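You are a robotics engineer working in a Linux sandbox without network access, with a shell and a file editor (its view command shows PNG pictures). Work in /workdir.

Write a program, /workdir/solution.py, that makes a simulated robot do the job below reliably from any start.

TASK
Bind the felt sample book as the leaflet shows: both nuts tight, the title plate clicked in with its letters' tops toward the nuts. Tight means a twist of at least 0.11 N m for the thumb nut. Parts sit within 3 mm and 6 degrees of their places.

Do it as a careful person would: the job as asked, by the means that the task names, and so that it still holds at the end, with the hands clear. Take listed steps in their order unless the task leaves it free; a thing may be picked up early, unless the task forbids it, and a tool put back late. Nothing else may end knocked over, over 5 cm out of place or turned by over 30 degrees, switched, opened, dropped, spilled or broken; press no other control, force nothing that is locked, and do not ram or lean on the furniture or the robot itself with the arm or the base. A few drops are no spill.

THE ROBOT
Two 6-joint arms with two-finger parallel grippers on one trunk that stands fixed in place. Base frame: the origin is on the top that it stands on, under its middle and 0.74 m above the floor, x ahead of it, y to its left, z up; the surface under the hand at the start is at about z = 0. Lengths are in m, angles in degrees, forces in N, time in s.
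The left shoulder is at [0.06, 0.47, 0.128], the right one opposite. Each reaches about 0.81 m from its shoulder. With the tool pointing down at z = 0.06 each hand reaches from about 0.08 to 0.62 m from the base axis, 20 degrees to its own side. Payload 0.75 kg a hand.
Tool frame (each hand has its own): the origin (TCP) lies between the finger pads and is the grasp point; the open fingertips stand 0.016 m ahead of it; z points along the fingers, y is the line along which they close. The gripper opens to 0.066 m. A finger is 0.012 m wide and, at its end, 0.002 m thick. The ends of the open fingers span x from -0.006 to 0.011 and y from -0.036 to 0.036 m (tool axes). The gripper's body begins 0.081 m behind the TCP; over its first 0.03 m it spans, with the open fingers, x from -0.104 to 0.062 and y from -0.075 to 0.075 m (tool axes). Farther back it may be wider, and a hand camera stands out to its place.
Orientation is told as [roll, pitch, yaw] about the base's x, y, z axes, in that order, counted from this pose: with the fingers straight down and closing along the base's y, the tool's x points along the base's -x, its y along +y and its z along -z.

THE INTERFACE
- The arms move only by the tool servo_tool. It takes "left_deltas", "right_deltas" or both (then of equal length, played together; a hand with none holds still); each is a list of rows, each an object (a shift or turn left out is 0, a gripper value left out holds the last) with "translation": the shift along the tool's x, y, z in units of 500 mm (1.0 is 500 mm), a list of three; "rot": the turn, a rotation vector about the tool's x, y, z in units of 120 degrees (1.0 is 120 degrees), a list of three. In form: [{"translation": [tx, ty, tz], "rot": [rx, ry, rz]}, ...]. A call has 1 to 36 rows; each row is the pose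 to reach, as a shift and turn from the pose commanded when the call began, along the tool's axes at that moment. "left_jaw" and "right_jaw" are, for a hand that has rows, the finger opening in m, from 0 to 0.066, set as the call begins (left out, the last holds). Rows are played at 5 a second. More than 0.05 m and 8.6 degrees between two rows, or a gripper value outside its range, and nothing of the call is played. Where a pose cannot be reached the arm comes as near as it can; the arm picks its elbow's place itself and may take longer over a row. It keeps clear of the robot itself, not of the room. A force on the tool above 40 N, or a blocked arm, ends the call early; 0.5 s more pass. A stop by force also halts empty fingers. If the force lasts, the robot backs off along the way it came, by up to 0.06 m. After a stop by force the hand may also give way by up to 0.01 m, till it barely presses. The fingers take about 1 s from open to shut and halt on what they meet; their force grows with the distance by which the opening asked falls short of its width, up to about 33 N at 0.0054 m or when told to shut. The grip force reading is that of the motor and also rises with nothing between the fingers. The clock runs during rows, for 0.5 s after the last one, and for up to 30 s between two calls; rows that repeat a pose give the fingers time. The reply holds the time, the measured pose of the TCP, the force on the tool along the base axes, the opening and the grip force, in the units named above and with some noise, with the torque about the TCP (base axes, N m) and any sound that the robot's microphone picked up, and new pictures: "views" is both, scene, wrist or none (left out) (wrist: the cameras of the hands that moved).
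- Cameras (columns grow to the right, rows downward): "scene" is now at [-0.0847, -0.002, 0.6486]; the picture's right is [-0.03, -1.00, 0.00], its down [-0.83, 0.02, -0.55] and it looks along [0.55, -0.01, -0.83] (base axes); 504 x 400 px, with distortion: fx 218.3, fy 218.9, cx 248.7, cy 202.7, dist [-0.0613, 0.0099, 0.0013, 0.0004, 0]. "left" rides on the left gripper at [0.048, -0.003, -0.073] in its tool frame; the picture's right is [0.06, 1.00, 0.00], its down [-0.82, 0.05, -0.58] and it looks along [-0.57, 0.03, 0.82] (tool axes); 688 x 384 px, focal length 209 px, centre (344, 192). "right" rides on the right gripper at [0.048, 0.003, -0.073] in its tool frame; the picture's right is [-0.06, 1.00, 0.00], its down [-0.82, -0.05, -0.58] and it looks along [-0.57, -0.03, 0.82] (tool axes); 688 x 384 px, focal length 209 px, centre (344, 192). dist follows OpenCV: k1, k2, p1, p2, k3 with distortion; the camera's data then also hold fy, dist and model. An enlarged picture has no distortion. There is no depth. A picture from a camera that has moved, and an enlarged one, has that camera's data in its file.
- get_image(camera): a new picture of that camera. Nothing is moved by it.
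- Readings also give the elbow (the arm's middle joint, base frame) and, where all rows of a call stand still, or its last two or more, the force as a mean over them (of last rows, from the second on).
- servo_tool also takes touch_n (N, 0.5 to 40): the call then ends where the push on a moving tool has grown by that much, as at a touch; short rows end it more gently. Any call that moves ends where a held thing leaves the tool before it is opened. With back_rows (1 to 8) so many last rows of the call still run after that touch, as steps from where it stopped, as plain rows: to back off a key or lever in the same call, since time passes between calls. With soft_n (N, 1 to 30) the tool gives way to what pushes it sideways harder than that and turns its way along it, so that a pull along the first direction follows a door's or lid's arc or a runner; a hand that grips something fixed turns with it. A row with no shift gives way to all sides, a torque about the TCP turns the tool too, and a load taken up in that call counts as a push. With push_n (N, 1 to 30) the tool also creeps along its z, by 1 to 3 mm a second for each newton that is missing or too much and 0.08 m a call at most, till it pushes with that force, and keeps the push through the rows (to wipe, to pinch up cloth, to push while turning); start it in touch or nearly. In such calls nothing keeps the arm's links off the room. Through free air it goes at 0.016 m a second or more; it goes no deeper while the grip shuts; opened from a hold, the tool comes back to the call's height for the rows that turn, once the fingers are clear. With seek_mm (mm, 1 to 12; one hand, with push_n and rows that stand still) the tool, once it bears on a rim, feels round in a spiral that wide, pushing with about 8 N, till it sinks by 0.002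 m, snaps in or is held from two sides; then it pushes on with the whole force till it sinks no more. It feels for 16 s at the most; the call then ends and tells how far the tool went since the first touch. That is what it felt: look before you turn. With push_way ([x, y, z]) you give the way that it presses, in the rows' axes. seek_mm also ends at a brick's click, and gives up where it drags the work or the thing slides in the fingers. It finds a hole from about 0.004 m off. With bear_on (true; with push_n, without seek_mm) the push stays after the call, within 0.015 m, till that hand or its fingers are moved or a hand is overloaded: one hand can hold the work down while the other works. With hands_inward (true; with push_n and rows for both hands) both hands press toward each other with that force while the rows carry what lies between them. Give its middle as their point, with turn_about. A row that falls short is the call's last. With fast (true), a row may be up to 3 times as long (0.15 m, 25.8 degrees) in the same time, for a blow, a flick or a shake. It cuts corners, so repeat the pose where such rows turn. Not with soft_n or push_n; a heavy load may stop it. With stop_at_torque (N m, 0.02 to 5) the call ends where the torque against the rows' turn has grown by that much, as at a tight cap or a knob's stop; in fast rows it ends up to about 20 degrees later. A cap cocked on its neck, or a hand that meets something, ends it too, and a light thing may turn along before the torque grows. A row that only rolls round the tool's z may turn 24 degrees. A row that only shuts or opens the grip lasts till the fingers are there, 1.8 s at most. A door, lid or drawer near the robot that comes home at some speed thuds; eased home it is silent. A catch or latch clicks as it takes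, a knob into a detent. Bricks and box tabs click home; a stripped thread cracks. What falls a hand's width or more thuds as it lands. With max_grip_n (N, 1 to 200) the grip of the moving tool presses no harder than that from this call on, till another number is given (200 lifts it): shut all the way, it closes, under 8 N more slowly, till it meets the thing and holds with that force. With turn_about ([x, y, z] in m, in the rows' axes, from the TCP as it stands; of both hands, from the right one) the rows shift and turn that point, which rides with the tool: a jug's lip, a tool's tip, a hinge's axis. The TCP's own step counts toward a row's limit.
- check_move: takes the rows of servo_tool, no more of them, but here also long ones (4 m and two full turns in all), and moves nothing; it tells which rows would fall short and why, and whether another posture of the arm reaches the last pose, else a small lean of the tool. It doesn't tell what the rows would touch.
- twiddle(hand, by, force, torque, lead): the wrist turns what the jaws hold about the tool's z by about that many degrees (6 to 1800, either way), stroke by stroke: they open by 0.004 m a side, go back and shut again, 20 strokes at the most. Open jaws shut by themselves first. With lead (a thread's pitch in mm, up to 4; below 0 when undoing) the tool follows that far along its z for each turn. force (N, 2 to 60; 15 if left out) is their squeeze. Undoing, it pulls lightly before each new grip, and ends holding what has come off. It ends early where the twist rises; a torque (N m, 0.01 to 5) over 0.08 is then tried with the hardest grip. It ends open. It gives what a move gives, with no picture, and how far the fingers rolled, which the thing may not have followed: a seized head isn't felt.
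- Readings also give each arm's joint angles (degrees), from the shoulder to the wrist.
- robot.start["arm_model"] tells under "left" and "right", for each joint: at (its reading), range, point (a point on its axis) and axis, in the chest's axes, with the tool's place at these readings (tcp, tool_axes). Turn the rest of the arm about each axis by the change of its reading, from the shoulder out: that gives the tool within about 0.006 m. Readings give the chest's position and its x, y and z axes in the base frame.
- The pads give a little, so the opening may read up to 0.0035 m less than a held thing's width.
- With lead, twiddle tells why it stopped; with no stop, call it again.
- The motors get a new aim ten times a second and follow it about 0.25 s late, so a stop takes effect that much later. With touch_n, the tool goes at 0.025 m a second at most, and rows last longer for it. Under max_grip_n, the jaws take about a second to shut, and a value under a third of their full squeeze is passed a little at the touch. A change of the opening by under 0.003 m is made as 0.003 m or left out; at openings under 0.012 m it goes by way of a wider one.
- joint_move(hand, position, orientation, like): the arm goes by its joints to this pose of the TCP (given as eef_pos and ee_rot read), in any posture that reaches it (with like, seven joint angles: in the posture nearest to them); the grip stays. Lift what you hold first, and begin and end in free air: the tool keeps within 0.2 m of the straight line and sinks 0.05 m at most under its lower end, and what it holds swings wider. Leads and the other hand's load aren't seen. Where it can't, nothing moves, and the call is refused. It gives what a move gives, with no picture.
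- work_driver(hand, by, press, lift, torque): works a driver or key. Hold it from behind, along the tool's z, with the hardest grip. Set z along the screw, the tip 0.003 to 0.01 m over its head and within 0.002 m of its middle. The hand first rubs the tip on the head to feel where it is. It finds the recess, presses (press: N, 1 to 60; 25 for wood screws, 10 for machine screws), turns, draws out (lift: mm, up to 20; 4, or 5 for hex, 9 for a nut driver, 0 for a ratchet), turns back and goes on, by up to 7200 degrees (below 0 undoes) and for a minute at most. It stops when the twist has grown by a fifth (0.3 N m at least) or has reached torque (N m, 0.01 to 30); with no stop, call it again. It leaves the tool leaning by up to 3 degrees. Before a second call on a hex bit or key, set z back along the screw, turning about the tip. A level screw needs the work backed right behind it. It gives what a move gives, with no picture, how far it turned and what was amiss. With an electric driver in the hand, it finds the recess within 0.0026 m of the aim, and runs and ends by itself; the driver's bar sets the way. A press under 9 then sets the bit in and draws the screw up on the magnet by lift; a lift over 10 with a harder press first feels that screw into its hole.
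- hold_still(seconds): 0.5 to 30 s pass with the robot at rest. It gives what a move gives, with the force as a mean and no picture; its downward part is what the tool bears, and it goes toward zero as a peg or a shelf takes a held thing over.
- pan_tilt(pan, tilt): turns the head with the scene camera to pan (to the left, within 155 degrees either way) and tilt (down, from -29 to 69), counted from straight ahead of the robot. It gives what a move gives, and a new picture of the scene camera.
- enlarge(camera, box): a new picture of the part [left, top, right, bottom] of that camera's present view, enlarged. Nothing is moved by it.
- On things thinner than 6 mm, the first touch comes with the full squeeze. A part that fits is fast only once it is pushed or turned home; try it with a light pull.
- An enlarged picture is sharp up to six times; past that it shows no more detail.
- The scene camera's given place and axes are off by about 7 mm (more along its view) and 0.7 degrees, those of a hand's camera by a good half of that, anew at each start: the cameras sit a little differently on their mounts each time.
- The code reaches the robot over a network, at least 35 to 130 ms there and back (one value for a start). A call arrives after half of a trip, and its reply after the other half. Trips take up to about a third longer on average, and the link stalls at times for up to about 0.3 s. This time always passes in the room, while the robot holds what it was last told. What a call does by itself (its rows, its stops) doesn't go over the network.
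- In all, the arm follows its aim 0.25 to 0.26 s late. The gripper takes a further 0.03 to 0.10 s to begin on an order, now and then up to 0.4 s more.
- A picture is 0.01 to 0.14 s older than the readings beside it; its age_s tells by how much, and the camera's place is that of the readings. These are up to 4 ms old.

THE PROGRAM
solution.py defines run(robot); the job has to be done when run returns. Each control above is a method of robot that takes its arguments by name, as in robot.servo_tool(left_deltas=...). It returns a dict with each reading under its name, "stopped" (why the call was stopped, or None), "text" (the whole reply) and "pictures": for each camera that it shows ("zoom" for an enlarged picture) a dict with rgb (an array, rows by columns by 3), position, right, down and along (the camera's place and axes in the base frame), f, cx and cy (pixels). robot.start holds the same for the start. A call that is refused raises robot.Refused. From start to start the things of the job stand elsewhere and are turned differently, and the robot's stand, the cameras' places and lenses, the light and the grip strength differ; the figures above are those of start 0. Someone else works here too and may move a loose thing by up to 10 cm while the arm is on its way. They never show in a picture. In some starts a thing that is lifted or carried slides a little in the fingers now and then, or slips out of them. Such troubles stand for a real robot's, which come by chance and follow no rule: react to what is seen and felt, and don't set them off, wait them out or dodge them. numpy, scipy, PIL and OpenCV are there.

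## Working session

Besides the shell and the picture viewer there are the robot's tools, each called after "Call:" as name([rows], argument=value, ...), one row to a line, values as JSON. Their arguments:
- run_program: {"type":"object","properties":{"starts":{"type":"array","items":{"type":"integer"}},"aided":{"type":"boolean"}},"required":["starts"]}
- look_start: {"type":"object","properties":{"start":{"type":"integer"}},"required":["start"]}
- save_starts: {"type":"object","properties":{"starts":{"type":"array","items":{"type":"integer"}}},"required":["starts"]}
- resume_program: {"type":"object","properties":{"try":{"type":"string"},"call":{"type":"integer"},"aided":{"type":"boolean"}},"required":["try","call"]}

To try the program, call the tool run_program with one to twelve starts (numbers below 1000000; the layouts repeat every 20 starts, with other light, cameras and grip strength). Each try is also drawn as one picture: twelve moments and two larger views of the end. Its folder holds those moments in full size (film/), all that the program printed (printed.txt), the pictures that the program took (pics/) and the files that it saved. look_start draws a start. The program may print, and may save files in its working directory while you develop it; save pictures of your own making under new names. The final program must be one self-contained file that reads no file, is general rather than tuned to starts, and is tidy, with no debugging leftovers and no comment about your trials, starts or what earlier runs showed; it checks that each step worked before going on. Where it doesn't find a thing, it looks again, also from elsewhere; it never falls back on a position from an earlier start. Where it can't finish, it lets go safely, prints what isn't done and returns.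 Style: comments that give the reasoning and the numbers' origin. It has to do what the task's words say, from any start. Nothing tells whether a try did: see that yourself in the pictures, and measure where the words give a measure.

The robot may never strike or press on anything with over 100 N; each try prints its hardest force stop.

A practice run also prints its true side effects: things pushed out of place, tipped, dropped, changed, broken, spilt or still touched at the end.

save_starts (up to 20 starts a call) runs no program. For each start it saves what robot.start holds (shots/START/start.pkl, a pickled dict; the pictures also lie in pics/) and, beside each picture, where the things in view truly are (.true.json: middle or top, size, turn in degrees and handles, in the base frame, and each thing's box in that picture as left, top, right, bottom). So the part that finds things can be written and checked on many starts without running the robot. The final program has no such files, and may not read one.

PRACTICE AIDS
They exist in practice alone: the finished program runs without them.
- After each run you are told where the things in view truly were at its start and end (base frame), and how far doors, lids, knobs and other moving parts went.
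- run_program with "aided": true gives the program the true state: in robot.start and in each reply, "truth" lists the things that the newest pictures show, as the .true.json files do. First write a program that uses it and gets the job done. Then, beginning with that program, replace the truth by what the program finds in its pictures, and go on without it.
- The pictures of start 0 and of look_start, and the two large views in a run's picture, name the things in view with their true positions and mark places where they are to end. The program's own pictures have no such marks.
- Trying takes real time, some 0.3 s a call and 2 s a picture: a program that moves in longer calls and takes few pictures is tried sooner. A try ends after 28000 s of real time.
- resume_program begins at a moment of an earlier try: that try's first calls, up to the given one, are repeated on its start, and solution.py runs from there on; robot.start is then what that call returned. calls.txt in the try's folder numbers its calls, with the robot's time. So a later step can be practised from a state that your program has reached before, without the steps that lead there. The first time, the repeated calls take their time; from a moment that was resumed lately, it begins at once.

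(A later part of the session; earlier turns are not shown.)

```bash
cd /workdir && sed -n 331,610p src/d_job.py; cat tools/tail.py; cat /tmp/sub.py
```

```text
        plan = self.choose(page, self.flat_grips(page), lambda arm, grip: [raised(self.kit.back.T @ tips, 0.002)])
        if plan is None:
            raise Setback("no grip reaches it")
        arm, grip, _ = plan
        self.pick(arm, page, grip)
        self.engage(arm, tips, np.array([-0.014, 0, 0]), leeway_of([0.45, 0.45, 1.2], [0.8, 1.5, 0.35]))
        self.slide_down(arm, page, tips)
        self.release(arm)
        self.check_seat(page)

    def slide_down(self, arm, page, tips):
        """The posts widen 10 mm below their tips, and a page that is off centre catches there.

        It is let go 2.5 mm above its seat, where the fingers are clear of the felt under it.
        """
        def below(depth):
            return self.kit.back.T @ pose(at=aside - depth * UP) @ tips

        def sinks(depth, enough):
            for _ in range(2):
                if -self.offset(arm, tips)[2] < enough:
                    arm.nudge(below(depth), arm.grip, straight, touching=True)
                    show("ledge" if enough == past else "down")
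            return -self.offset(arm, tips)[2] >= past

        def show(what):
            print("  ", what, self.offset(arm, tips) / leeway_of(1, 1), arm.reply[f"{arm.side}_force"])

        seat = POST_TOP - page.seat[2, 3]
        past, straight = min(0.012, seat - 0.0007), leeway_of([0.4, 0.4, 2], [2, 3, 0.3])
        for k in range(10):
            # The pictures may be half a millimetre off, so the later tries spiral out that far.
            aside = turn(UP * k * 137.5 * DEG)[0] * 0.25 * MM * np.sqrt(k)
            arm.settle(below(0.006), arm.grip, leeway_of([0.6, 0.6, 2.5], [1.2, 2, 0.45]), tries=8, touching=True)
            show("centred")
            if sinks(min(0.015, seat + 0.001), past):
                if -self.offset(arm, tips)[2] < seat - 0.007:
                    arm.move(below(seat - 0.0025) @ inverse(arm.grip), pace=4 * MM, touching=True)
                if sinks(seat - 0.0025, seat - 0.005):
                    return
            arm.nudge(below(0.006), arm.grip, straight, touching=True)
            self.look_at_held(arm)
        raise Setback("it catches on the posts")

    # ------------------------------------------------------------ the nuts

    def spun(self, arm, tool):
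        """The same tool pose at every heading, first with the wrist toward its shoulder."""
        handy = unit(np.cross(UP, tool[:3, 3] - arm.points[0]))
        facing = turn(UP * (np.arctan2(*handy[1::-1]) - np.arctan2(*tool[1::-1, 1])))
        return [spin @ facing for spin in SPINS]

    def turn_up(self, nut):
        """Turn a tipped nut upward as far as the hand may lean, and set it down in the open.

        That is 75 degrees at best: an upturned nut then falls on its side, and from there upright.
        """
        leans, plans = (0, 20, -20, 40, -35), []
        for arm, grip in self.nut_grips(nut, leans):
            if self.can_be(arm, nut.T @ grip, nut):
                for lean in leans:
                    rot = pointing(np.array([1.0, 0, 0]), lean * DEG) @ grip[:3, :3].T
                    plans.append((round(np.arccos(np.clip(rot[2, 2], -1, 1)) / (10 * DEG)), len(plans), arm, grip, rot))
        for *_, arm, grip, rot in sorted(plans):
            spot = apply(self.kit.board.T, [-0.02, arm.sign * 0.175, BOARD_TOP - (nut.shape() @ rot[2]).min()])
            for spin in self.spun(arm, pose(rot, spot) @ grip):
                tool = pose(spin @ rot, spot) @ grip
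                if self.can_be(arm, tool, nut):
                    self.pick(arm, nut, grip)
                    self.put_down(arm, tool @ inverse(grip) @ inverse(arm.grip))
                    nut.lose()
                    return self.find(nut)
        raise Setback("no grip reaches it")

    def add_nut(self, nut):
        if not self.kit.seated(nut):
            self.start_nut(nut)
        self.check_seat(nut)
        self.checkpoint("nut on")
        self.tighten(nut)

    def start_nut(self, nut):
        """Stand a nut on the nearer free post."""
        for _ in range(4):
            if nut.T[2, 2] < np.cos(15 * DEG):
                self.turn_up(nut)
        if nut.T[2, 2] < np.cos(15 * DEG):
            raise Setback("it does not stand upright")
        taken = [np.sign(other.seat[1, 3]) for other in self.kit.nuts if other.rides is self.kit.back]
        tip = min((np.array([x * MM, y * MM, POST_TOP]) for x, y, _ in HOLES if np.sign(y) not in taken),
                  key=lambda tip: np.linalg.norm(apply(self.kit.back.T, tip) - nut.T[:3, 3]))

        def goals(arm, grip):
            at = apply(self.kit.back.T, tip)
            return [pose(spin, at) for spin in self.spun(arm, pose(at=at) @ grip)]

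        plan = self.choose(nut, self.nut_grips(nut, (0, 15, 28, 40)), goals)
        if plan is None:
            raise Setback("no grip reaches it")
        arm, grip, goal = plan
        entry = inverse(self.kit.back.T) @ goal
        nut.seat = raised(entry, -LEAD_IN)
        self.pick(arm, nut, grip)
        aside = -0.012 * unit(np.cross(UP, (entry @ grip)[:3, 1]))
        self.engage(arm, entry, aside, leeway_of([0.4, 0.4, 1.2], [1, 1, 30]))
        self.release(arm, rise=0.02)

    def tighten(self, nut):
        """Run a nut down in strokes of the last joint alone, so that the hand stays over the post."""
        def around(arm, roll):
            post = apply(self.kit.back.T @ nut.seat, 0.0035 * UP)  # the finger ends go just past the head
            q = arm.solve(pose(pointing(unit(np.cross(UP, post - arm.points[0])), 0), post), arm.easy)
            if q is None:
                raise Setback("no hand can stand upright over it")
            return np.r_[q[:5], roll]

        def look():
            self.kit.disturb()
            view = self.look(arm)
            if nut not in view.found and presence(view, view.things, nut) < 0.6:
                raise Setback("it is not on its post")
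            nut.seat[2, 3] = (inverse(self.kit.back.T) @ nut.T)[2, 3]

        arm, friction = self.by_nearness(nut.T)[0], []
        self.travel(arm, raised(arm.tool(around(arm, STROKE)), 0.022), jaw=0.03)
        look()
        for k in range(6):  # an idle stroke shows the wrist's friction, and its axis in the pictures
            arm.roll(-STROKE / 3)
            friction.append(arm.twist())
            if k % 2:
                self.look(arm)
        print("   friction", np.array(friction), arm.errors[MOUNT] / leeway_of(1, 1))
        arm.roll(2 * STROKE)
        look()
        arm.move(arm.tool(around(arm, STROKE)), pace=8 * MM)
        for _ in range(45):  # it takes about ten strokes, and at times as many dry ones
            # Rolling shakes the other joints out of their friction, so the command is mended after it.
            goal = around(arm, STROKE)
            miss = gap(arm.tool(goal), arm.tool())[:3]
            aim = np.r_[(arm.aim + 0.7 * (goal - arm.q))[:5], STROKE]
            if np.linalg.norm(miss[:2]) > 2 * MM or abs(miss[2]) > 3 * MM:
                arm.play([aim])
                arm.roll(-STROKE)
                print("   dry", miss / MM)
            else:
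                arm.play([aim], jaw=0)
                if arm.opening < nut.width - 4 * MM:
                    raise Setback("the fingers missed it")
                twists, step, start = [0.0], 8 * DEG, arm.tool()
                arm.aim = aim + arm.bend(4)  # bearing down keeps the light book in its nest
                while arm.aim[5] > -STROKE and min(twists[-2:]) < TIGHT:
                    arm.roll(-step)
                    twists.append(arm.twist() - np.mean(friction))
                    step = (8 if max(twists[-3:]) > 0.07 else 33) * DEG
                    if np.any(np.abs(gap(arm.tool(), start)[:3] + 1.5 * MM * UP) > 2.5 * MM):
                        break
                print(f"   stroke nut {(nut.seat[2, 3] - POST_TOP) / MM:.1f} miss", miss / MM, "went", gap(arm.tool(), start)[:3] / MM, arm.opening, np.array(twists[1:]))
                arm.play([np.r_[aim[:5], arm.aim[5]]])
                arm.hold(1, jaw=0.027)
                nut.seat[2, 3] -= PITCH * (STROKE - arm.q[5]) / (2 * np.pi)
                # A hand that binds against the post can feign a rising twist, but not at once in a new grip.
                if min(twists[-2:]) >= TIGHT and arm.aim[5] > STROKE - 50 * DEG:
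                    arm.move(raised(arm.tool(), 0.03), pace=8 * MM)
                    return look()
            arm.roll(STROKE - arm.aim[5])
            look()
        raise Setback("it does not get tight")

    # ------------------------------------------------------------ the title plate

    def read_letters(self, plate):
        """Set the plate's x toward its letters' tops, which hold a sixth more ink than their feet (F, T, R)."""
        arm = self.hover(plate.T[:3, 3], 0.05)
        view = arm and self.look(arm, plate.corners())
        if not view or plate not in view.found:
            raise Setback("it is not where it was")
        face = np.array([[(x, y, 5.7) for y in np.arange(-26, 26, 0.25)] for x in np.arange(-8, 8.1, 0.25)]) * MM
        light = sample(view.rgb, view.project(apply(plate.T, face))).mean(-1)
        ink = np.mean(1 - light / light.max(0), axis=1)
        ink = ink[ink >= (ink.max() + ink.min()) / 2]
        print("  ink", ink.mean(), ink[-8:].mean() / ink[:8].mean())
        if ink.mean() < 0.2:  # the letters cover 0.4 of their band
            raise Setback("it lies face down")
        if ink[-8:].mean() < ink[:8].mean():
            plate.T = plate.T @ pose(turn(UP * np.pi))

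    def add_plate(self, plate):
        if not (self.kit.seated(plate) and self.snapped()):
            self.read_letters(plate)
            rim = raised(plate.seat, 0.002)
            plan = self.choose(plate, self.flat_grips(plate), lambda arm, grip: [self.kit.back.T @ rim])
            if plan is None:
                raise Setback("no grip reaches it")
            arm, grip, _ = plan
            self.pick(arm, plate, grip)
            # It goes only 1 mm into its frame unpressed, too little to see: the click will tell.
            self.engage(arm, rim, 0.012 * UP, leeway_of([0.45, 0.45, 1.2], [1, 1.5, 0.6]), sink=-0.0015, under=0.0035)
            self.release(arm, rise=0.025)
            self.check_seat(plate)
            self.click_in(arm, plate)
        self.check_seat(plate)

    def snapped(self):
        return any("snap" in arm.heard for arm in self.arms)

    def click_in(self, arm, plate):
        """Press on the plate's middle with the fingers shut, harder and harder until it snaps."""
        rot = plate.T[:3, :3] @ pointing(np.array([arm.sign, 0.0, 0]), 0)
        tool = pose(rot, apply(plate.T, [0, 0, 0.0065]) - rot @ PAD)
        arm.move(raised(tool, 0.02), jaw=0)
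        arm.move(raised(tool, 0.004), pace=6 * MM)
        arm.settle(raised(tool, 0.002), np.eye(4), leeway_of([1.2, 1.2, 1], 2))
        arm.nudge(raised(tool, -0.002), np.eye(4), leeway_of([1.2, 1.2, 1], 2), touching=True)
        for force in range(6, 24, 4):
            if not self.snapped():
                arm.press(force)
                print("  press", force, gap(arm.tool(), tool) / leeway_of(1, 1), arm.reply[f"{arm.side}_force"], arm.reply.get("heard"))
        arm.press(0)
        arm.move(raised(tool, 0.025), pace=8 * MM, touching=True)
        arm.hold(2, jaw=0.045)
        self.kit.disturb()
        if not self.snapped():
            plate.rides = None
            raise Setback("it does not click")

    # ------------------------------------------------------------ the whole

    def withdraw(self):
        """After a setback: lay down what is still held, open, and rise."""
        arm = self.working
        if arm is None:
            return
        arm.hold(2)  # fingers that have lost their load shut meanwhile
        if arm.held and arm.opening > arm.held.width - 4 * MM:
            return self.put_down(arm, arm.taken_from)
        if arm.held:
            arm.held.T, arm.held = arm.tool() @ arm.grip, None
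        arm.hold(2, jaw=min(WIDE_OPEN, arm.opening + 0.009))
        arm.move(raised(arm.tool(), 0.03), pace=8 * MM)

    def persist(self, step, part):
        """After each setback the part is sought anew, as it may have slipped or been moved."""
        for attempt in range(6):
            try:
                if attempt:
                    self.withdraw()
                    if part.rides is not self.kit.back:
                        part.lose()
                if part.T is None:
                    self.find(part)
                return step(part)
            except Setback as setback:
                print(f"{part.name}: {setback}")
        raise Setback(f"the {part.name} could not be put in place")


def run(robot):
    binder, left = Binder(robot), []
    try:
        binder.prepare()
        kit = binder.kit
        left = [(binder.add_page, page) for page in kit.pages] + [(binder.add_nut, nut) for nut in kit.nuts]
        left.append((binder.add_plate, kit.plate))
        while left:
            print("==", left[0][1].name)
            binder.persist(*left[0])
            binder.checkpoint(left[0][1].name)
            left.pop(0)
        print("The book is bound.")
    except Setback as setback:
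        print(f"Stopped: {setback}. Not done:", ", ".join(part.name for _, part in left) or "the whole book")
        with suppress(Setback):
            binder.withdraw()
    if binder.working:
        with suppress(Setback):
            binder.park(binder.working)


# ---- development only
import pickle as _pickle, time as _time, traceback as _tb
np.set_printoptions(suppress=True, precision=2, linewidth=200)
_LOG, _LOOKS = [], []
def _overlay(view, E, S=1.5, gain=1.6):
    im = cv2.resize(np.clip(view.rgb * gain, 0, 255).astype('u1'), None, fx=S, fy=S, interpolation=cv2.INTER_LINEAR)
    for a, n, o, m, p in zip(E.pixels, E.normal, E.offsets, E.miss, E.peak):
        a = a + n * (o - m)
        pt = lambda q: tuple(np.round(((q + 0.5) * S - 0.5) * 16).astype(int))
        c = (255, 0, 0) if p < 0.7 else (0, 255, 255) if abs(m) < 0.5 else (255, 0, 255)
        cv2.circle(im, pt(a), 14, c, -1, cv2.LINE_AA, 4)
        if p >= 0.7: cv2.line(im, pt(a), pt(a + n * m * 4), c, 1, cv2.LINE_AA, 4)
    return im
def _note(self, arm, view, things, edges, blur):
    n = len(_LOOKS)
    print(f"  look {n} call {len(_LOG)} {arm.side} blur {blur:.1f} met {edges.met.mean():.2f} of {len(edges.met)}",
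          *[f"{t.name}:{edges.met[edges.index == i].sum()}/{(edges.index == i).sum()}" for i, t in enumerate(things) if t is arm.held or t is self.kit.back or t in self.kit.nuts])
    cv2.imwrite(f"look{n:03d}.jpg", _overlay(view, edges)[..., ::-1], [cv2.IMWRITE_JPEG_QUALITY, 88])
    _LOOKS.append(dict(call=len(_LOG), side=arm.side, q=arm.q, T=view.T, f=view.f, errors=arm.errors, eye=arm.eye, tool=arm.tool(), opening=arm.opening,
                       nuts=[t.T for t in self.kit.nuts], things={t.name: t.T for t in things}, held=arm.held and arm.held.name))
Binder.note = _note
class _Logged:
    def __init__(s, robot): s._r = robot; s.start = robot.start; s.Refused = robot.Refused
    def __getattr__(s, name):
        def call(**k):
            r = getattr(s._r, name)(**k)
            _LOG.append((name, k, {a: b for a, b in r.items() if a != "pictures"}))
            if r.get("stopped"): print("  STOPPED", len(_LOG), name, r["stopped"])
            return r
        return call
def _checkpoint(self, name):
    state = dict(self.__dict__); robot = state.pop("robot")
    for a in self.arms: a.robot = None; a.reply = {k: v for k, v in a.reply.items() if k != "pictures"}
    class P(_pickle.Pickler):
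        def persistent_id(s, o): return o.__name__ if isinstance(o, type) and o.__name__ in ("Arm", "Kit", "Part", "Nut", "Thing", "Solid", "View") else None
    P(open(f"state{len(_LOG):04d}.pkl", "wb")).dump(state)
    for a in self.arms: a.robot = robot
    print("CHECKPOINT", len(_LOG), name)
Binder.checkpoint = _checkpoint
def _restore(robot, path):
    class U(_pickle.Unpickler):
        def persistent_load(s, n): return globals()[n]
    b = Binder.__new__(Binder); b.__dict__.update(U(open(path, "rb")).load()); b.robot = robot
    for a in b.arms: a.robot = robot
    _LOG.extend([None] * int(path[-8:-4]))
    return b
_MOVES = []
_follow = Arm.follow
def _logged_follow(self, path, touching=False, **o):
    q0, trim = self.q, self.trim.copy()
    r = _follow(self, path, touching, **o)
    _MOVES.append((self.side, q0, np.array(path), self.q, trim, touching, self.chain(path[-1])[1][2], len(_LOG)))
    return r
Arm.follow = _logged_follow
_run = run
def run(robot):
    t = _time.time()
    try:
        _run(_Logged(robot))
    except Exception:
        print(_tb.format_exc()[-1500:])
    _pickle.dump(dict(log=_LOG, looks=_LOOKS, moves=_MOVES), open("log.pkl", "wb"))
    print("real", round(_time.time() - t), "cpu", round(_time.process_time()))
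def sub(f,a,b,n=1):
    f='/workdir/src/'+{'a':'a_vision','b':'b_kit','c':'c_arm','d':'d_job'}[f]+'.py'
    s=open(f).read(); assert s.count(a)>=1,(f,a); assert n==0 or s.count(a)==n,(f,a,s.count(a)); open(f,'w').write(s.replace(a,b))
def between(f,a,b,new):
    f='/workdir/src/'+{'a':'a_vision','b':'b_kit','c':'c_arm','d':'d_job'}[f]+'.py'
    s=open(f).read(); assert s.count(a)==1,(f,a,s.count(a)); i=s.index(a); j=s.index(b,i+len(a)) if b else len(s); open(f,'w').write(s[:i]+new+s[j:])
```

```bash
cd /workdir && cat tools/lk.py tools/summ.py tools/mont.py; cat /tmp/p3.py; cat /tmp/r1.py; ls runs | tail -20
```

```text
import sys,pickle,json,glob,os; sys.path[:0]=['.','tools']
import importlib.util
exec(''.join(open(f).read() for f in sorted(glob.glob('/workdir/src/*.py'))))
exec(open('/workdir/tools/tail.py').read().split('def _note')[0])
from PIL import Image
def picture(f):
    j=json.load(open(f[:-4]+'.json')); j['rgb']=np.array(Image.open(f).convert('RGB')); return j
def runlog(run): return pickle.load(open(f'/workdir/runs/{run}/log.pkl','rb'))
def show(ims,cols,scale=1,out='pics/m.png'):
    while len(ims)%cols: ims.append(np.zeros_like(ims[0]))
    a=np.vstack([np.hstack(ims[i:i+cols]) for i in range(0,len(ims),cols)])
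    Image.fromarray(cv2.resize(a,None,fx=scale,fy=scale,interpolation=cv2.INTER_AREA)).save(out)
overlay=_overlay
def views_of(run):
    L=runlog(run); fs=sorted(f for f in glob.glob(f'/workdir/runs/{run}/pics/*.png') if 'scene' not in f)
    fs=fs[len(fs)-len(L['looks']):]
    out=[]
    for f,l in zip(fs,L['looks']):
        v=View(picture(f),l['T']); assert abs(v.f-l['f'])<1e-6,(f,v.f,l['f'])
        kit=Kit(l['things']['board'])
        for t in kit.things(): t.T=l['things'].get(t.name,t.T)
        out.append((v,kit,Thing('fingers',finger_solids(l['opening']),l['things']['fingers']),l))
    return out
def shape(V,name,build,P,spread=None,levels=((2,4),(1,4),(1,4),(1,3))):
    keys=list(P); n=len(V); spread=spread_of(0.5,0.4) if spread is None else spread
    T0=[l['things'][name] for *_,l in V]
    for scale,reach in levels:
        rows=[];offs=[];ws=[];Es=[];so=build(P); ds=[build({**P,k:P[k]+0.01}) for k in keys]; ths=[]
        for vi,(v,kit,fg,l) in enumerate(V):
            things=kit.things()+[fg]; th=[t for t in things if t.name==name][0]; th.solids=so; ths.append(th); T=th.T
            E=Edges(v,things,[things.index(th)],scale,reach); off,peak=E.peaks(np.zeros(len(E.index)))
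            J=E.slopes(T[:3,3]); Jp=np.zeros((len(off),len(keys)))
            for j,s2 in enumerate(ds):
                for i,tag in enumerate(E.tags):
                    m,a,b=map(int,tag[:3]); c=(s2[m].corners-so[m].corners)/0.01
                    Jp[i,j]=J[i,:3]@T[:3,:3]@(c[a]*(1-tag[3])+c[b]*tag[3])
            A=np.zeros((len(off),6*n)); A[:,6*vi:6*vi+6]=J
            rows.append(np.hstack([A,Jp])); offs.append(off); ws.append(np.clip((peak-0.6)/0.2,0,1)); E.offsets,E.peak,E.miss=off,peak,off; Es.append(E)
        J,off,w0=np.vstack(rows),np.concatenate(offs),np.concatenate(ws); d=np.zeros(J.shape[1])
        pr=block_diag(*[np.linalg.inv(spread)]*n,np.eye(len(keys))*4)
        for it in range(8):
            w=w0/(1+((off-J@d)/scale/1.2)**2)/scale**2; H=J.T@(J*w[:,None])+pr
            d=np.linalg.solve(H,J.T@(w*off)+pr@np.r_[np.concatenate([gap(a,t.T) for a,t in zip(T0,ths)]),np.zeros(len(keys))])
        for i,t in enumerate(ths): t.T=nudged(t.T,d[6*i:6*i+6])
        P={k:P[k]+x for k,x in zip(keys,d[6*n:])}
    print(name,{k:round(float(x),2) for k,x in P.items()},np.sqrt(np.diag(np.linalg.inv(H)))[6*n:],'rms',np.median(np.abs(off)))
    return [overlay(v[0],E,S=1) for v,E in zip(V,Es)]
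def state(path):
    class U(pickle.Unpickler):
        def persistent_load(s, n): return globals()[n]
    b = Binder.__new__(Binder); b.__dict__.update(U(open('/workdir/runs/'+path, "rb")).load()); b.robot = None
    return b
def rebuild(run):
    """(view, kit, fingers, look) for each look, with pictures matched by call number."""
    L=runlog(run); fs=sorted(glob.glob(f'/workdir/runs/{run}/pics/*.png'),key=lambda f:int(os.path.basename(f).split('_')[0]))
    fs=[f for f in fs if 'scene' not in f]; fs=fs[len(fs)-len(L['looks']):]
    def get(i):
        l=L['looks'][i]; v=View(picture(fs[i]),l['T']); assert abs(v.f-l['f'])<1e-6
        kit=Kit(l['things']['board'])
        for t in kit.things(): t.T=l['things'].get(t.name)
        for t,T in zip(kit.nuts,l.get('nuts',[l['things'].get('thumb nut'),None])): t.T=T
        for p in kit.pages+[kit.plate]:
            if p.T is not None and p.name!=l['held'] and np.linalg.norm(gap(p.T,kit.back.T@p.seat)[:3])<0.003: p.rides=kit.back
        kit.disturb()
        return v,kit,Thing('fingers',finger_solids(l['opening']),l['things']['fingers'],rides=CAMERA),l
    return get,L
def replay(G,looks,name,place,hide=lambda kit:None,n=6):
    """Offline recognise over logged looks."""
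    get,L=G; ways=[]
    for i in looks:
        v,kit,fg,l=get(i); part=kit.nuts[0] if name=='nut' else [p for p in kit.pages+[kit.plate] if p.name==name][0]
        part.T=None; hide(kit); others=kit.things()+[fg]
        if not ways:
            for pl,yaw,_ in likely_places(v,others,part,place,kit.within)[:1]: ways=ways_to_lie(v,others,part,pl,yaw)
        t=time.process_time(); k=len(ways); ways=weigh(v,others,part,ways)
        print(' ',i,k,[(int(w),int(np.arccos(T[2,2])/DEG),int(np.arctan2(T[1,0],T[0,0])/DEG)) for w,T,_ in ways[:n]],ways and apply(ways[0][1],part.middle)/MM,f'{time.process_time()-t:.1f}s')
    return ways
import time
import sys,re,glob
for pat in sys.argv[1:]:
  for d in sorted(glob.glob(f'/workdir/runs/{pat}*')):
    t=open(d+'/printed.txt').read(); print('##',d.split('/')[-1], re.findall(r'fingers.*',t)[:2] if '-v' in sys.argv else '')
    row=[]
    for part in t.split('\n== ')[1:]:
        name=part.split('\n')[0]; c=lambda w:len(re.findall(r'\n +'+w,part))
        s=f"{name[:8]}:{c('beside')}"+(f"/{c('ledge')}" if c('ledge')>1 else '')+(f" s{c('stroke')}d{c('dry')}" if 'nut' in name else '')
        row.append(s)
        for l in part.split('\n')[1:]:
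            if l and not l.startswith(' ') and not l.startswith('CHECK') or 'STOPPED' in l: row.append('\n   !! '+l[:150]+'\n  ')
    print('  ',' | '.join(row))
import sys
from PIL import Image, ImageDraw
# usage: mont.py out cols scale gain files...
out,cols,scale,gain=sys.argv[1],int(sys.argv[2]),float(sys.argv[3]),float(sys.argv[4])
fs=sys.argv[5:]
ims=[Image.open(f).convert('RGB') for f in fs]
w=max(i.width for i in ims);h=max(i.height for i in ims)
w=int(w*scale);h=int(h*scale)
rows=(len(ims)+cols-1)//cols
W=Image.new('RGB',(w*cols,h*rows))
for k,i in enumerate(ims):
    i=i.resize((int(i.width*scale),int(i.height*scale)),Image.LANCZOS).point(lambda v:min(255,int(v*gain)))
    ImageDraw.Draw(i).text((3,3),fs[k].split('/')[-1],fill=(255,255,0))
    W.paste(i,((k%cols)*w,(k//cols)*h))
W.save(out)
exec(open('/workdir/tools/lk.py').read())
np.set_printoptions(suppress=True,precision=2,linewidth=200)
get,L=rebuild('033_start10')
def build(P):
    return [drum(0,0,[(5.9,P['c']),(P['r'],P['lo']),(P['r'],P['hi']),(P['rt'],13)],BRASS,sides=24),drum(0,0,[(P['rc'],0),(P['rc'],P['c']+0.5)],BRASS),
            *[drum(0, 0, [(P['b'], z - 0.03), (P['b'], z + 0.03)], (30, 22, 8)) for z in (0, 13)]]
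P=dict(c=2.2,r=8.8,lo=5,hi=12,rt=7.8,rc=5.9,b=2.7)
V=[]
R=turn([0,144*DEG,0])
for i in (87,88,89,90,92,93,94,95,98,99,100):
    v,kit,fg,l=get(i)
    for n in kit.nuts: n.T=None
    n=kit.nuts[0]; n.solids=build(P); n.T=kit.board.T@pose(R,np.array([159,-44,11])*MM-R@[0,0,6.5*MM]); n.spread=spread_of([3,3,0.5],2)
    fit(v,kit.things()+[fg],[n],[(3,10),(1.5,3),(1,3)]); l['things']['thumb nut']=n.T; print(i,apply(inverse(kit.board.T)@n.T,[0,0,6.5*MM])/MM,n.T[:3,2])
    V.append((v,kit,fg,l))
ims=shape(V,'thumb nut',build,P,spread=spread_of(0.7,2))
out=[]
for (v,kit,fg,l),im in zip(V,ims):
    n=kit.nuts[0]; at=apply(n.T,n.middle); c=v.project(at); h=v.f*0.015/apply(inverse(v.T),at)[2]
    M=np.array([[h/130,0,c[0]-h],[0,h/130,c[1]-h]])
    im=cv2.warpAffine(np.clip(v.rgb*1.6,0,255).astype('u1'),M,(260,260),flags=cv2.INTER_CUBIC|cv2.WARP_INVERSE_MAP)
    for p in v.project(apply(n.T,outline(v,n,1.5)[0])): cv2.circle(im,tuple(((p-c+h)*130/h).round().astype(int)),1,(0,255,255),-1)
    out.append(im)
show(out,6,1)
exec(open('/workdir/tools/lk.py').read())
np.set_printoptions(suppress=True,precision=2,linewidth=200)
A,B=rebuild('033_start10'),rebuild('035_start31')
for s in (87,92,97,102): print(s); replay(A,range(s,s+4),'nut',np.array([517,-15,20])*MM)
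print('post'); replay(B,range(122,126),'nut',np.array([351,-13,20])*MM)
replay(A,range(83,87),'nut',np.array([336,59,20])*MM)
print('flat'); replay(B,[87],'nut',np.array([403,-28,20])*MM); replay(B,[126],'nut',np.array([493,-41,20])*MM)
print('cover')
for ls,p in (([47],(332,-4)),([49],(337,4)),([58],(339,4)),([67,68],(335,9)),([69,70],(340,-33)),([76],(341,28)),([77],(341,-13)),([81],(341,1))): replay(B,ls,'front cover',np.array([*p,20])*MM)
031_start0
032_start0
033_start1
033_start10
033_start2
033_start4
034_start15
034_start2
034_start6
034_start9
035_start23
035_start25
035_start27
035_start28
035_start31
035_start32
036_start27
036_start28
036_start30
036_start32
```

```bash
cd /workdir && for d in runs/03[3-6]*; do grep -n -B3 -A2 "STOPPED" $d/printed.txt | cut -c1-130 | sed "s|^|${d#runs/} |"; done | grep -v "ways\|candidate" | head -90; grep -n -B8 -A3 "row 1 steps" runs/036_start28/printed.txt | cut -c1-200
```

```text
033_start1 218-  look 54 call 339 right blur 1.5 met 0.96 of 340 back cover:9/9
033_start1 219-  shut 0.0147 [  -0.2     2.58    0.69 1000.  ]
033_start1 220:  STOPPED 344 servo_tool stopped in row 16 (right hand): the held thing left the tool; the commanded pose is now the measured 
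033_start1 221-spacer 4: stopped in row 16 (right hand): the held thing left the tool; the commanded pose is now the measured one
033_start1 222-  look 55 call 347 right blur 1.5 met 0.95 of 495 back cover:14/31
033_start1 --
033_start1 295-  look 76 call 448 left blur 1.5 met 0.95 of 403 back cover:7/7
033_start1 296-  shut 0.0147 [   0.2    -1.64    0.22 1000.  ]
033_start1 297:  STOPPED 452 servo_tool stopped in row 6 (left hand): the held thing left the tool; the commanded pose is now the measured on
033_start1 298-spacer 5: stopped in row 6 (left hand): the held thing left the tool; the commanded pose is now the measured one
033_start1 299-  look 77 call 455 left blur 1.5 met 0.97 of 336 back cover:1/1
034_start6 210-  look 53 call 373 left blur 1.0 met 0.91 of 393 back cover:4/5
034_start6 211-  shut 0.0146 [  -0.25   -3.66    0.79 1000.  ]
034_start6 212:  STOPPED 377 servo_tool stopped in row 16 (left hand): the held thing left the tool; the commanded pose is now the measured o
034_start6 213-spacer 5: stopped in row 16 (left hand): the held thing left the tool; the commanded pose is now the measured one
034_start6 214-  look 54 call 381 right blur 1.2 met 0.97 of 474 back cover:27/28
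034_start6 --
034_start6 224-   engaged [ 1.32 -0.82  1.76  0.34  0.31  0.11] [-4.7, 9.3, -2.4]
034_start6 225-   engaged [ 1.75 -1.91  0.18  0.05  0.3   0.2 ] [3.9, -7.5, 10.5]
034_start6 226-   engaged [ 2.42 -3.32  0.21 -0.35  0.13 -0.  ] [5.3, -8.7, 7.7]
034_start6 227:  STOPPED 405 servo_tool stopped in row 5 (left hand): the held thing left the tool; the commanded pose is now the measured on
034_start6 228-spacer 5: stopped in row 5 (left hand): the held thing left the tool; the commanded pose is now the measured one
034_start6 229-  look 58 call 409 right blur 0.9 met 0.92 of 495 back cover:32/35
034_start9 185-  look 49 call 261 left blur 1.0 met 0.93 of 427 back cover:7/7
034_start9 186-  shut 0.0148 [   0.28   -4.44    0.76 1000.  ]
034_start9 187:  STOPPED 266 servo_tool stopped in row 2 (left hand): the held thing left the tool; the commanded pose is now the measured on
034_start9 188-spacer 5: stopped in row 2 (left hand): the held thing left the tool; the commanded pose is now the measured one
034_start9 189-  look 50 call 269 left blur 1.0 met 0.91 of 316 back cover:11/11
035_start28 200-== pink leaf
035_start28 201-  look 49 call 381 left blur 1.0 met 0.95 of 609 back cover:22/22
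035_start28 202-  shut 0.0507 [ -16.56   -2.36    1.06 1000.  ]
035_start28 203:  STOPPED 386 servo_tool stopped in row 5 (left hand): the held thing left the tool; the commanded pose is now the measured on
035_start28 204-pink leaf: stopped in row 5 (left hand): the held thing left the tool; the commanded pose is now the measured one
035_start28 205-  look 50 call 391 left blur 1.1 met 0.93 of 469 back cover:14/14
035_start31 185-== front cover
035_start31 186-  look 45 call 285 right blur 1.0 met 0.97 of 569 back cover:13/13
035_start31 187-  shut 0.0507 [ -18.21    3.13    1.92 1000.  ]
035_start31 188:  STOPPED 290 servo_tool stopped in row 11 (right hand): the held thing left the tool; the commanded pose is now the measured 
035_start31 189-front cover: stopped in row 11 (right hand): the held thing left the tool; the commanded pose is now the measured one
035_start31 190-  look 46 call 296 left blur 1.1 met 0.86 of 520 back cover:37/43
036_start30 108-  look 28 call 180 left blur 1.6 met 0.95 of 462 back cover:7/18 spacer 3:127/136
036_start30 109-   back moved [ 0.35  0.15  0.01 -0.01  0.01 -0.21] grip [ 1.    0.82 -0.11  0.1   0.01 -0.02]
036_start30 110-   beside [-15.     0.24   6.26   0.31   0.37   0.2 ] [2.1, -2.7, -0.8]
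036_start30 111:  STOPPED 181 servo_tool stopped in row 4 (left hand): the held thing left the tool; the commanded pose is now the measured on
036_start30 112-spacer 3: stopped in row 4 (left hand): the held thing left the tool; the commanded pose is now the measured one
036_start30 113-  look 29 call 186 left blur 1.2 met 0.99 of 560 back cover:48/50
036_start32 138-== pink leaf
036_start32 139-  look 36 call 198 left blur 1.0 met 0.95 of 598 back cover:20/20
036_start32 140-  shut 0.0508 [ -17.89   -4.51   -0.08 1000.  ]
036_start32 141:  STOPPED 204 servo_tool stopped in row 9 (left hand): the held thing left the tool; the commanded pose is now the measured on
036_start32 142-pink leaf: stopped in row 9 (left hand): the held thing left the tool; the commanded pose is now the measured one
036_start32 143-  look 37 call 209 left blur 1.2 met 0.91 of 512 back cover:25/26
289-  candidate [440.75 -62.25  20.  ] 7.203272
290-  look 68 call 521 right blur 2.5 met 0.94 of 115 back cover:0/0
291-  ways [(103, 0)] [438.81 -62.1   13.14]
292-  look 69 call 523 right blur 0.6 met 0.96 of 345 back cover:40/43 thumb nut:41/44
293-  shut 0.0163 [   2.25    3.41    5.17 1000.  ]
294-  look 70 call 540 right blur 1.4 met 0.90 of 426 back cover:18/39 thumb nut:49/68
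295-   back moved [ 0.68 -0.16 -0.05  0.03 -0.04  0.39] grip [-0.31  0.93  0.32  0.28 -0.89  0.02]
296-   beside [ 4.91 11.14  2.34  0.55 -0.62 -0.28] [1.5, 3.0, -1.4]
297:thumb nut: row 1 steps farther than a row can; nothing moved
298-  look 71 call 555 right blur 0.9 met 0.97 of 451 back cover:31/31
299-  candidate [440.   -60.34  20.  ] 6.6624384
300-  look 72 call 557 right blur 2.8 met 0.96 of 115 back cover:0/0
```

```bash
cd /workdir && grep "stroke\|dry\|friction" runs/036_start27/printed.txt | cut -c1-170 | head -50
```

```text
   friction [-0.    0.01  0.04  0.   -0.03  0.01] [ 0.26 -0.86  0.03  0.11 -0.32  0.03]
   stroke nut -2.3 miss [-0.63 -1.83  2.31] went [-0.81  0.01 -0.29] 0.0166 [ 0.05  0.03  0.04 -0.03  0.05  0.02  0.03  0.01  0.  ]
   stroke nut -3.3 miss [-0.09  0.39 -1.38] went [ 0.55  3.   -0.42] 0.0161 [0.03 0.01 0.04 0.03]
   stroke nut -3.5 miss [ 0.31  0.16 -1.64] went [ 0.27  2.92 -0.42] 0.0159 [0.03 0.05 0.03 0.06]
   stroke nut -3.4 miss [ 0.17  0.72 -2.26] went [ 1.22  2.78 -0.7 ] 0.0169 [ 0.    0.02  0.01 -0.    0.04]
   stroke nut -3.6 miss [-0.03  0.45 -2.48] went [-0.21  2.75 -0.62] 0.0166 [ 0.05  0.02  0.09 -0.02  0.06  0.  ]
   stroke nut -3.9 miss [ 0.47 -0.45 -0.73] went [ 0.85 -0.08 -1.5 ] 0.0164 [-0.02  0.02  0.03  0.   -0.02  0.03 -0.02 -0.04 -0.02]
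   stroke nut -4.3 miss [-0.38 -0.66 -1.08] went [ 0.69  1.12 -1.58] 0.0156 [-0.02  0.03  0.02  0.03  0.01  0.01 -0.    0.01  0.  ]
   stroke nut -5.3 miss [ 0.33  0.42 -0.54] went [-0.34  2.79 -0.53] 0.0156 [-0.02  0.02  0.05  0.01]
   stroke nut -5.4 miss [ 0.24 -0.72 -0.41] went [ 0.77  0.56 -1.21] 0.0166 [-0.01 -0.02  0.02  0.02  0.01  0.01  0.04 -0.02  0.01]
   dry [-0.69  0.94 -3.33]
   stroke nut -6.1 miss [-0.58 -0.17  0.04] went [-0.98  2.76 -0.4 ] 0.0159 [ 0.   -0.01  0.07  0.03  0.05  0.04]
   stroke nut -6.5 miss [ 0.74 -0.55 -0.43] went [ 0.08  2.99 -0.55] 0.0159 [-0.    0.06  0.02  0.06  0.01]
   stroke nut -6.9 miss [-0.09 -0.23 -0.64] went [-1.31  2.79 -0.4 ] 0.0159 [0.03 0.06 0.06 0.  ]
   stroke nut -6.9 miss [ 0.65 -0.44 -0.39] went [ 0.16  2.65 -0.81] 0.0169 [0.03 0.01 0.05 0.06 0.03]
   stroke nut -7.1 miss [-0.49 -0.58  0.21] went [-0.09  1.18 -0.96] 0.0159 [0.02 0.07 0.11 0.07 0.01 0.09 0.13 0.2  0.25]
   stroke nut -7.4 miss [ 0.74 -0.7   1.13] went [-2.69 -1.77 -0.48] 0.0156 [0.17 0.06 0.1 ]
   dry [1.54 1.74 1.16]
   stroke nut -7.3 miss [-0.27 -1.51  2.07] went [-2.66 -1.61 -0.42] 0.0156 [0.15 0.03 0.01 0.14]
   stroke nut -7.3 miss [-0.77  0.13  1.76] went [-5.27 -1.22 -0.47] 0.0148 [0.02 0.24]
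   stroke nut -7.1 miss [-0.39 -0.5   2.11] went [-3.   -1.47 -0.3 ] 0.0153 [0.24 0.09 0.05]
   dry [2.04 1.94 1.52]
   stroke nut -6.9 miss [-0.15 -1.09  0.43] went [-3.34 -2.26 -0.14] 0.0151 [ 0.22 -0.01  0.08]
   stroke nut -7.2 miss [-0.26  0.41 -0.67] went [-5.12 -3.85 -0.54] 0.012 [0.16 0.04]
   stroke nut -6.9 miss [-1.37  1.27 -0.2 ] went [-4.19 -3.14 -0.12] 0.0138 [0.23 0.01]
   stroke nut -6.8 miss [-0.05 -0.39 -0.51] went [-3.27 -2.94  0.16] 0.0146 [0.25 0.  ]
   stroke nut -6.8 miss [-0.94  1.28 -1.51] went [-4.52 -2.79 -0.81] 0.0127 [0.14 0.01]
   stroke nut -7.0 miss [ 0.55 -0.16 -0.39] went [-1.23 -1.97 -0.44] 0.0166 [0.2  0.19]
   friction [ 0.03  0.01  0.01 -0.    0.02 -0.01] [-0.37  0.12  0.09  0.11  0.08 -0.06]
   stroke nut -4.7 miss [ 0.11 -1.02  2.96] went [-1.09 -0.42 -0.79] 0.0169 [-0.    0.    0.01 -0.01 -0.03  0.01  0.03  0.01  0.  ]
   stroke nut -5.2 miss [0.58 0.24 1.71] went [ 0.08 -0.82 -0.11] 0.0166 [ 0.03  0.03  0.07 -0.02 -0.02  0.01  0.02  0.05 -0.02]
   stroke nut -5.4 miss [-0.13 -0.47  0.21] went [ 0.75 -0.03 -0.75] 0.0166 [ 0.    0.03  0.01 -0.02 -0.03 -0.01  0.01  0.04  0.04]
   stroke nut -6.3 miss [ 0.58  0.65 -1.09] went [ 0.8  -0.15 -0.52] 0.0164 [ 0.01  0.    0.02 -0.02  0.02  0.    0.    0.   -0.02]
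   stroke nut -7.1 miss [-1.   -0.21 -2.61] went [-0.69  0.92 -0.82] 0.0159 [ 0.01  0.07  0.    0.03 -0.   -0.01  0.03 -0.03 -0.  ]
   stroke nut -7.6 miss [-0.35 -1.91 -2.45] went [ 0.38 -0.53 -0.65] 0.0156 [ 0.03  0.01  0.01  0.01 -0.03  0.01  0.03 -0.03  0.01]
   stroke nut -8.3 miss [-0.1  -0.57 -2.53] went [ 0.16 -0.12 -0.76] 0.0156 [ 0.03 -0.03 -0.01  0.02  0.01  0.03  0.01  0.04 -0.01]
   stroke nut -8.9 miss [ 0.19  0.36 -1.88] went [ 1.18  0.23 -0.91] 0.0156 [-0.01  0.04  0.02  0.02 -0.01  0.01  0.02  0.08  0.05  0.1   0.09  0.11]
   stroke nut -9.5 miss [ 0.42 -0.02 -1.52] went [ 0.37  0.45 -0.18] 0.0159 [0.04 0.24 0.28]
```

```bash
cd /workdir && ls runs/036_start27 | grep -v "^look\|^state" ; awk '/== thumb nut/{c++} c==1' runs/036_start27/printed.txt | cut -c1-150 | head -40
```

```text
calls.txt
film
film.png
log.pkl
pics
printed.txt
solution.py
== thumb nut
  look 50 call 311 right blur 1.2 met 0.98 of 407 back cover:15/22
  candidate [450.75  43.25  20.  ] 6.1094127
  look 51 call 314 left blur 3.2 met 0.92 of 200 back cover:0/0
  ways [(116, 0)] [449.8   42.16  13.15]
  look 52 call 316 left blur 1.0 met 0.96 of 254 back cover:1/6 thumb nut:45/48
  shut 0.0169 [   3.22   -3.03    4.86 1000.  ]
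  look 53 call 323 left blur 1.2 met 0.91 of 381 back cover:21/29 thumb nut:52/71
   back moved [ 0.05  0.24 -0.02  0.01 -0.02 -0.04] grip [ 0.15 -0.1   0.31  0.02 -0.48 -0.03]
   beside [  6.46 -10.45   3.44  -0.23  -0.08   0.17] [2.5, -3.2, 0.1]
   aligned [0.05 0.3  2.35 0.14 0.14 0.7 ] [-1.9, 2.0, -0.7]
   engaged [ 0.65  0.18 -1.12  0.28  0.22  0.02] [-4.6, 7.2, -0.5]
   engaged [ 0.76  0.2  -1.4   0.36  0.25 -1.85] [1.7, -2.4, 1.8]
   engaged [ 0.61  0.31 -1.59  0.37  0.32 -4.15] [1.1, -1.4, 0.8]
  look 54 call 332 left blur 0.8 met 0.92 of 373 back cover:18/25 thumb nut:51/72
   back moved [ 0.79  0.42 -0.02  0.02 -0.01  0.18] grip [-0.01  0.05 -0.1  -0.14 -0.25 -0.02]
   beside [  7.16 -13.57   8.08  -0.36  -0.35   0.03] [3.4, -5.1, 0.3]
   aligned [ 0.05  0.09  2.54  0.38 -0.65 29.1 ] [-0.8, 0.9, -1.1]
   engaged [-0.27  0.32 -3.84  0.97 -0.44 28.74] [-3.9, 7.9, -2.7]
  look 55 call 356 left blur 1.2 met 0.85 of 483 back cover:18/35 thumb nut:51/87
   back moved [ 0.79 -0.5  -0.04 -0.    0.   -0.27] grip [ 0.26 -0.45 -0.68  0.75 -0.28  0.03]
   seen [-0.78  0.32 -3.13  0.29 -0.18 28.96] [-3.9, 7.9, -2.7]
  look 56 call 359 left blur 1.0 met 0.88 of 544 back cover:19/36 thumb nut:78/93
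  lies True 0.87 [-0.3  -0.07  1.19 -0.09 -0.87 -0.01]
CHECKPOINT 359 nut on
  look 57 call 361 left blur 1.2 met 0.99 of 401 back cover:0/0 thumb nut:42/48
  look 58 call 364 left blur 0.5 met 0.73 of 473 back cover:17/64 thumb nut:44/51
  look 59 call 367 left blur 0.5 met 0.94 of 484 back cover:12/21 thumb nut:40/47
  look 60 call 370 left blur 0.4 met 0.96 of 437 back cover:39/46 thumb nut:48/49
   friction [-0.    0.01  0.04  0.   -0.03  0.01] [ 0.26 -0.86  0.03  0.11 -0.32  0.03]
  look 61 call 372 left blur 0.4 met 0.90 of 370 back cover:0/0 thumb nut:42/49
   stroke nut -2.3 miss [-0.63 -1.83  2.31] went [-0.81  0.01 -0.29] 0.0166 [ 0.05  0.03  0.04 -0.03  0.05  0.02  0.03  0.01  0.  ]
  look 62 call 387 left blur 0.5 met 0.96 of 319 back cover:0/0 thumb nut:45/54
   stroke nut -3.3 miss [-0.09  0.39 -1.38] went [ 0.55  3.   -0.42] 0.0161 [0.03 0.01 0.04 0.03]
  look 63 call 396 left blur 0.4 met 0.96 of 335 back cover:0/0 thumb nut:47/58
   stroke nut -3.5 miss [ 0.31  0.16 -1.64] went [ 0.27  2.92 -0.42] 0.0159 [0.03 0.05 0.03 0.06]
  look 64 call 405 left blur 0.4 met 0.95 of 345 back cover:0/0 thumb nut:48/57
   stroke nut -3.4 miss [ 0.17  0.72 -2.26] went [ 1.22  2.78 -0.7 ] 0.0169 [ 0.    0.02  0.01 -0.    0.04]
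  look 65 call 415 left blur 0.4 met 0.96 of 344 back cover:0/0 thumb nut:44/57
   stroke nut -3.6 miss [-0.03  0.45 -2.48] went [-0.21  2.75 -0.62] 0.0166 [ 0.05  0.02  0.09 -0.02  0.06  0.  ]
```

```bash
cd /workdir && R=runs/036_start27; python tools/mont.py pics/m.png 2 0.8 1 $R/look055.jpg $R/look056.jpg $R/look061.jpg $R/look077.jpg $R/look084.jpg $R/look088.jpg; awk '/== thumb nut/{c++} c>=1' $R/printed.txt | grep -v "stroke\|dry" | cut -c1-150 | sed -n '48,82p'
```

```text
  look 78 call 547 left blur 0.4 met 0.92 of 322 back cover:0/0 thumb nut:38/59
  look 79 call 556 left blur 0.4 met 0.92 of 315 back cover:0/0 thumb nut:44/57
  look 80 call 563 left blur 0.4 met 0.95 of 321 back cover:0/0 thumb nut:43/57
  look 81 call 571 left blur 0.4 met 0.96 of 317 back cover:0/0 thumb nut:48/58
  look 82 call 575 left blur 0.4 met 0.93 of 322 back cover:0/0 thumb nut:40/59
  look 83 call 583 left blur 0.4 met 0.94 of 331 back cover:0/0 thumb nut:43/60
  look 84 call 590 left blur 0.4 met 0.94 of 364 back cover:0/0 thumb nut:41/58
  look 85 call 597 left blur 0.4 met 0.94 of 325 back cover:0/0 thumb nut:37/55
  look 86 call 604 left blur 0.4 met 0.95 of 369 back cover:0/0 thumb nut:38/55
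  look 87 call 611 left blur 0.4 met 0.93 of 320 back cover:0/0 thumb nut:37/53
  look 88 call 618 left blur 0.6 met 0.98 of 413 back cover:0/0 thumb nut:37/44
CHECKPOINT 618 thumb nut
== thumb nut
  look 89 call 621 right blur 0.6 met 0.92 of 455 back cover:1/20 thumb nut:27/38
  candidate [401.25  53.75  20.  ] 5.2208247
  look 90 call 624 left blur 2.2 met 0.95 of 55 back cover:0/0 thumb nut:0/0
  ways [(94, 0)] [400.97  54.12  13.26]
  look 91 call 626 left blur 0.9 met 0.73 of 397 back cover:0/7 thumb nut:29/89 thumb nut:49/50
  shut 0.0166 [   2.73   -4.61    5.52 1000.  ]
  look 92 call 633 left blur 0.9 met 0.93 of 338 back cover:8/9 thumb nut:0/0 thumb nut:37/42
   back moved [ 0.12  0.8  -0.02 -0.01  0.01 -0.39] grip [ 0.4  -1.57  0.87 -0.46 -1.49  0.09]
   beside [  4.36 -10.72   4.08  -0.68  -0.98   0.25] [-3.5, 4.3, -3.0]
   aligned [-0.37  0.    3.7  -0.07 -0.53 -4.15] [0.4, -1.8, -2.1]
   engaged [ 0.75 -1.67  0.6  -0.17 -0.21 -2.72] [-3.5, 5.3, -1.2]
   engaged [-0.76  1.19 -5.14  0.65  0.36 -2.08] [2.3, -5.4, 0.0]
  look 93 call 648 left blur 0.6 met 0.92 of 309 back cover:0/0 thumb nut:0/0 thumb nut:32/45
   back moved [-0.27  0.3  -0.01 -0.02  0.02  0.24] grip [ 0.19 -0.02  0.21  0.01 -2.52 -0.04]
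   seen [ 0.23  0.25 -4.63 -1.69 -0.9  -2.22] [2.3, -5.4, 0.0]
  look 94 call 651 left blur 0.6 met 0.96 of 331 back cover:0/0 thumb nut:0/0 thumb nut:40/49
  lies True 0.84 [-0.03  0.04 -0.44 -0.23 -0.13 -0.01]
CHECKPOINT 651 nut on
  look 95 call 654 right blur 1.7 met 0.88 of 505 back cover:11/34 thumb nut:47/53 thumb nut:46/48
  look 96 call 657 right blur 0.7 met 0.93 of 453 back cover:11/15 thumb nut:11/19 thumb nut:28/39
  look 97 call 660 right blur 0.6 met 0.84 of 418 back cover:6/8 thumb nut:11/18 thumb nut:35/43
  look 98 call 663 right blur 0.5 met 0.94 of 353 back cover:0/0 thumb nut:0/0 thumb nut:28/36
```

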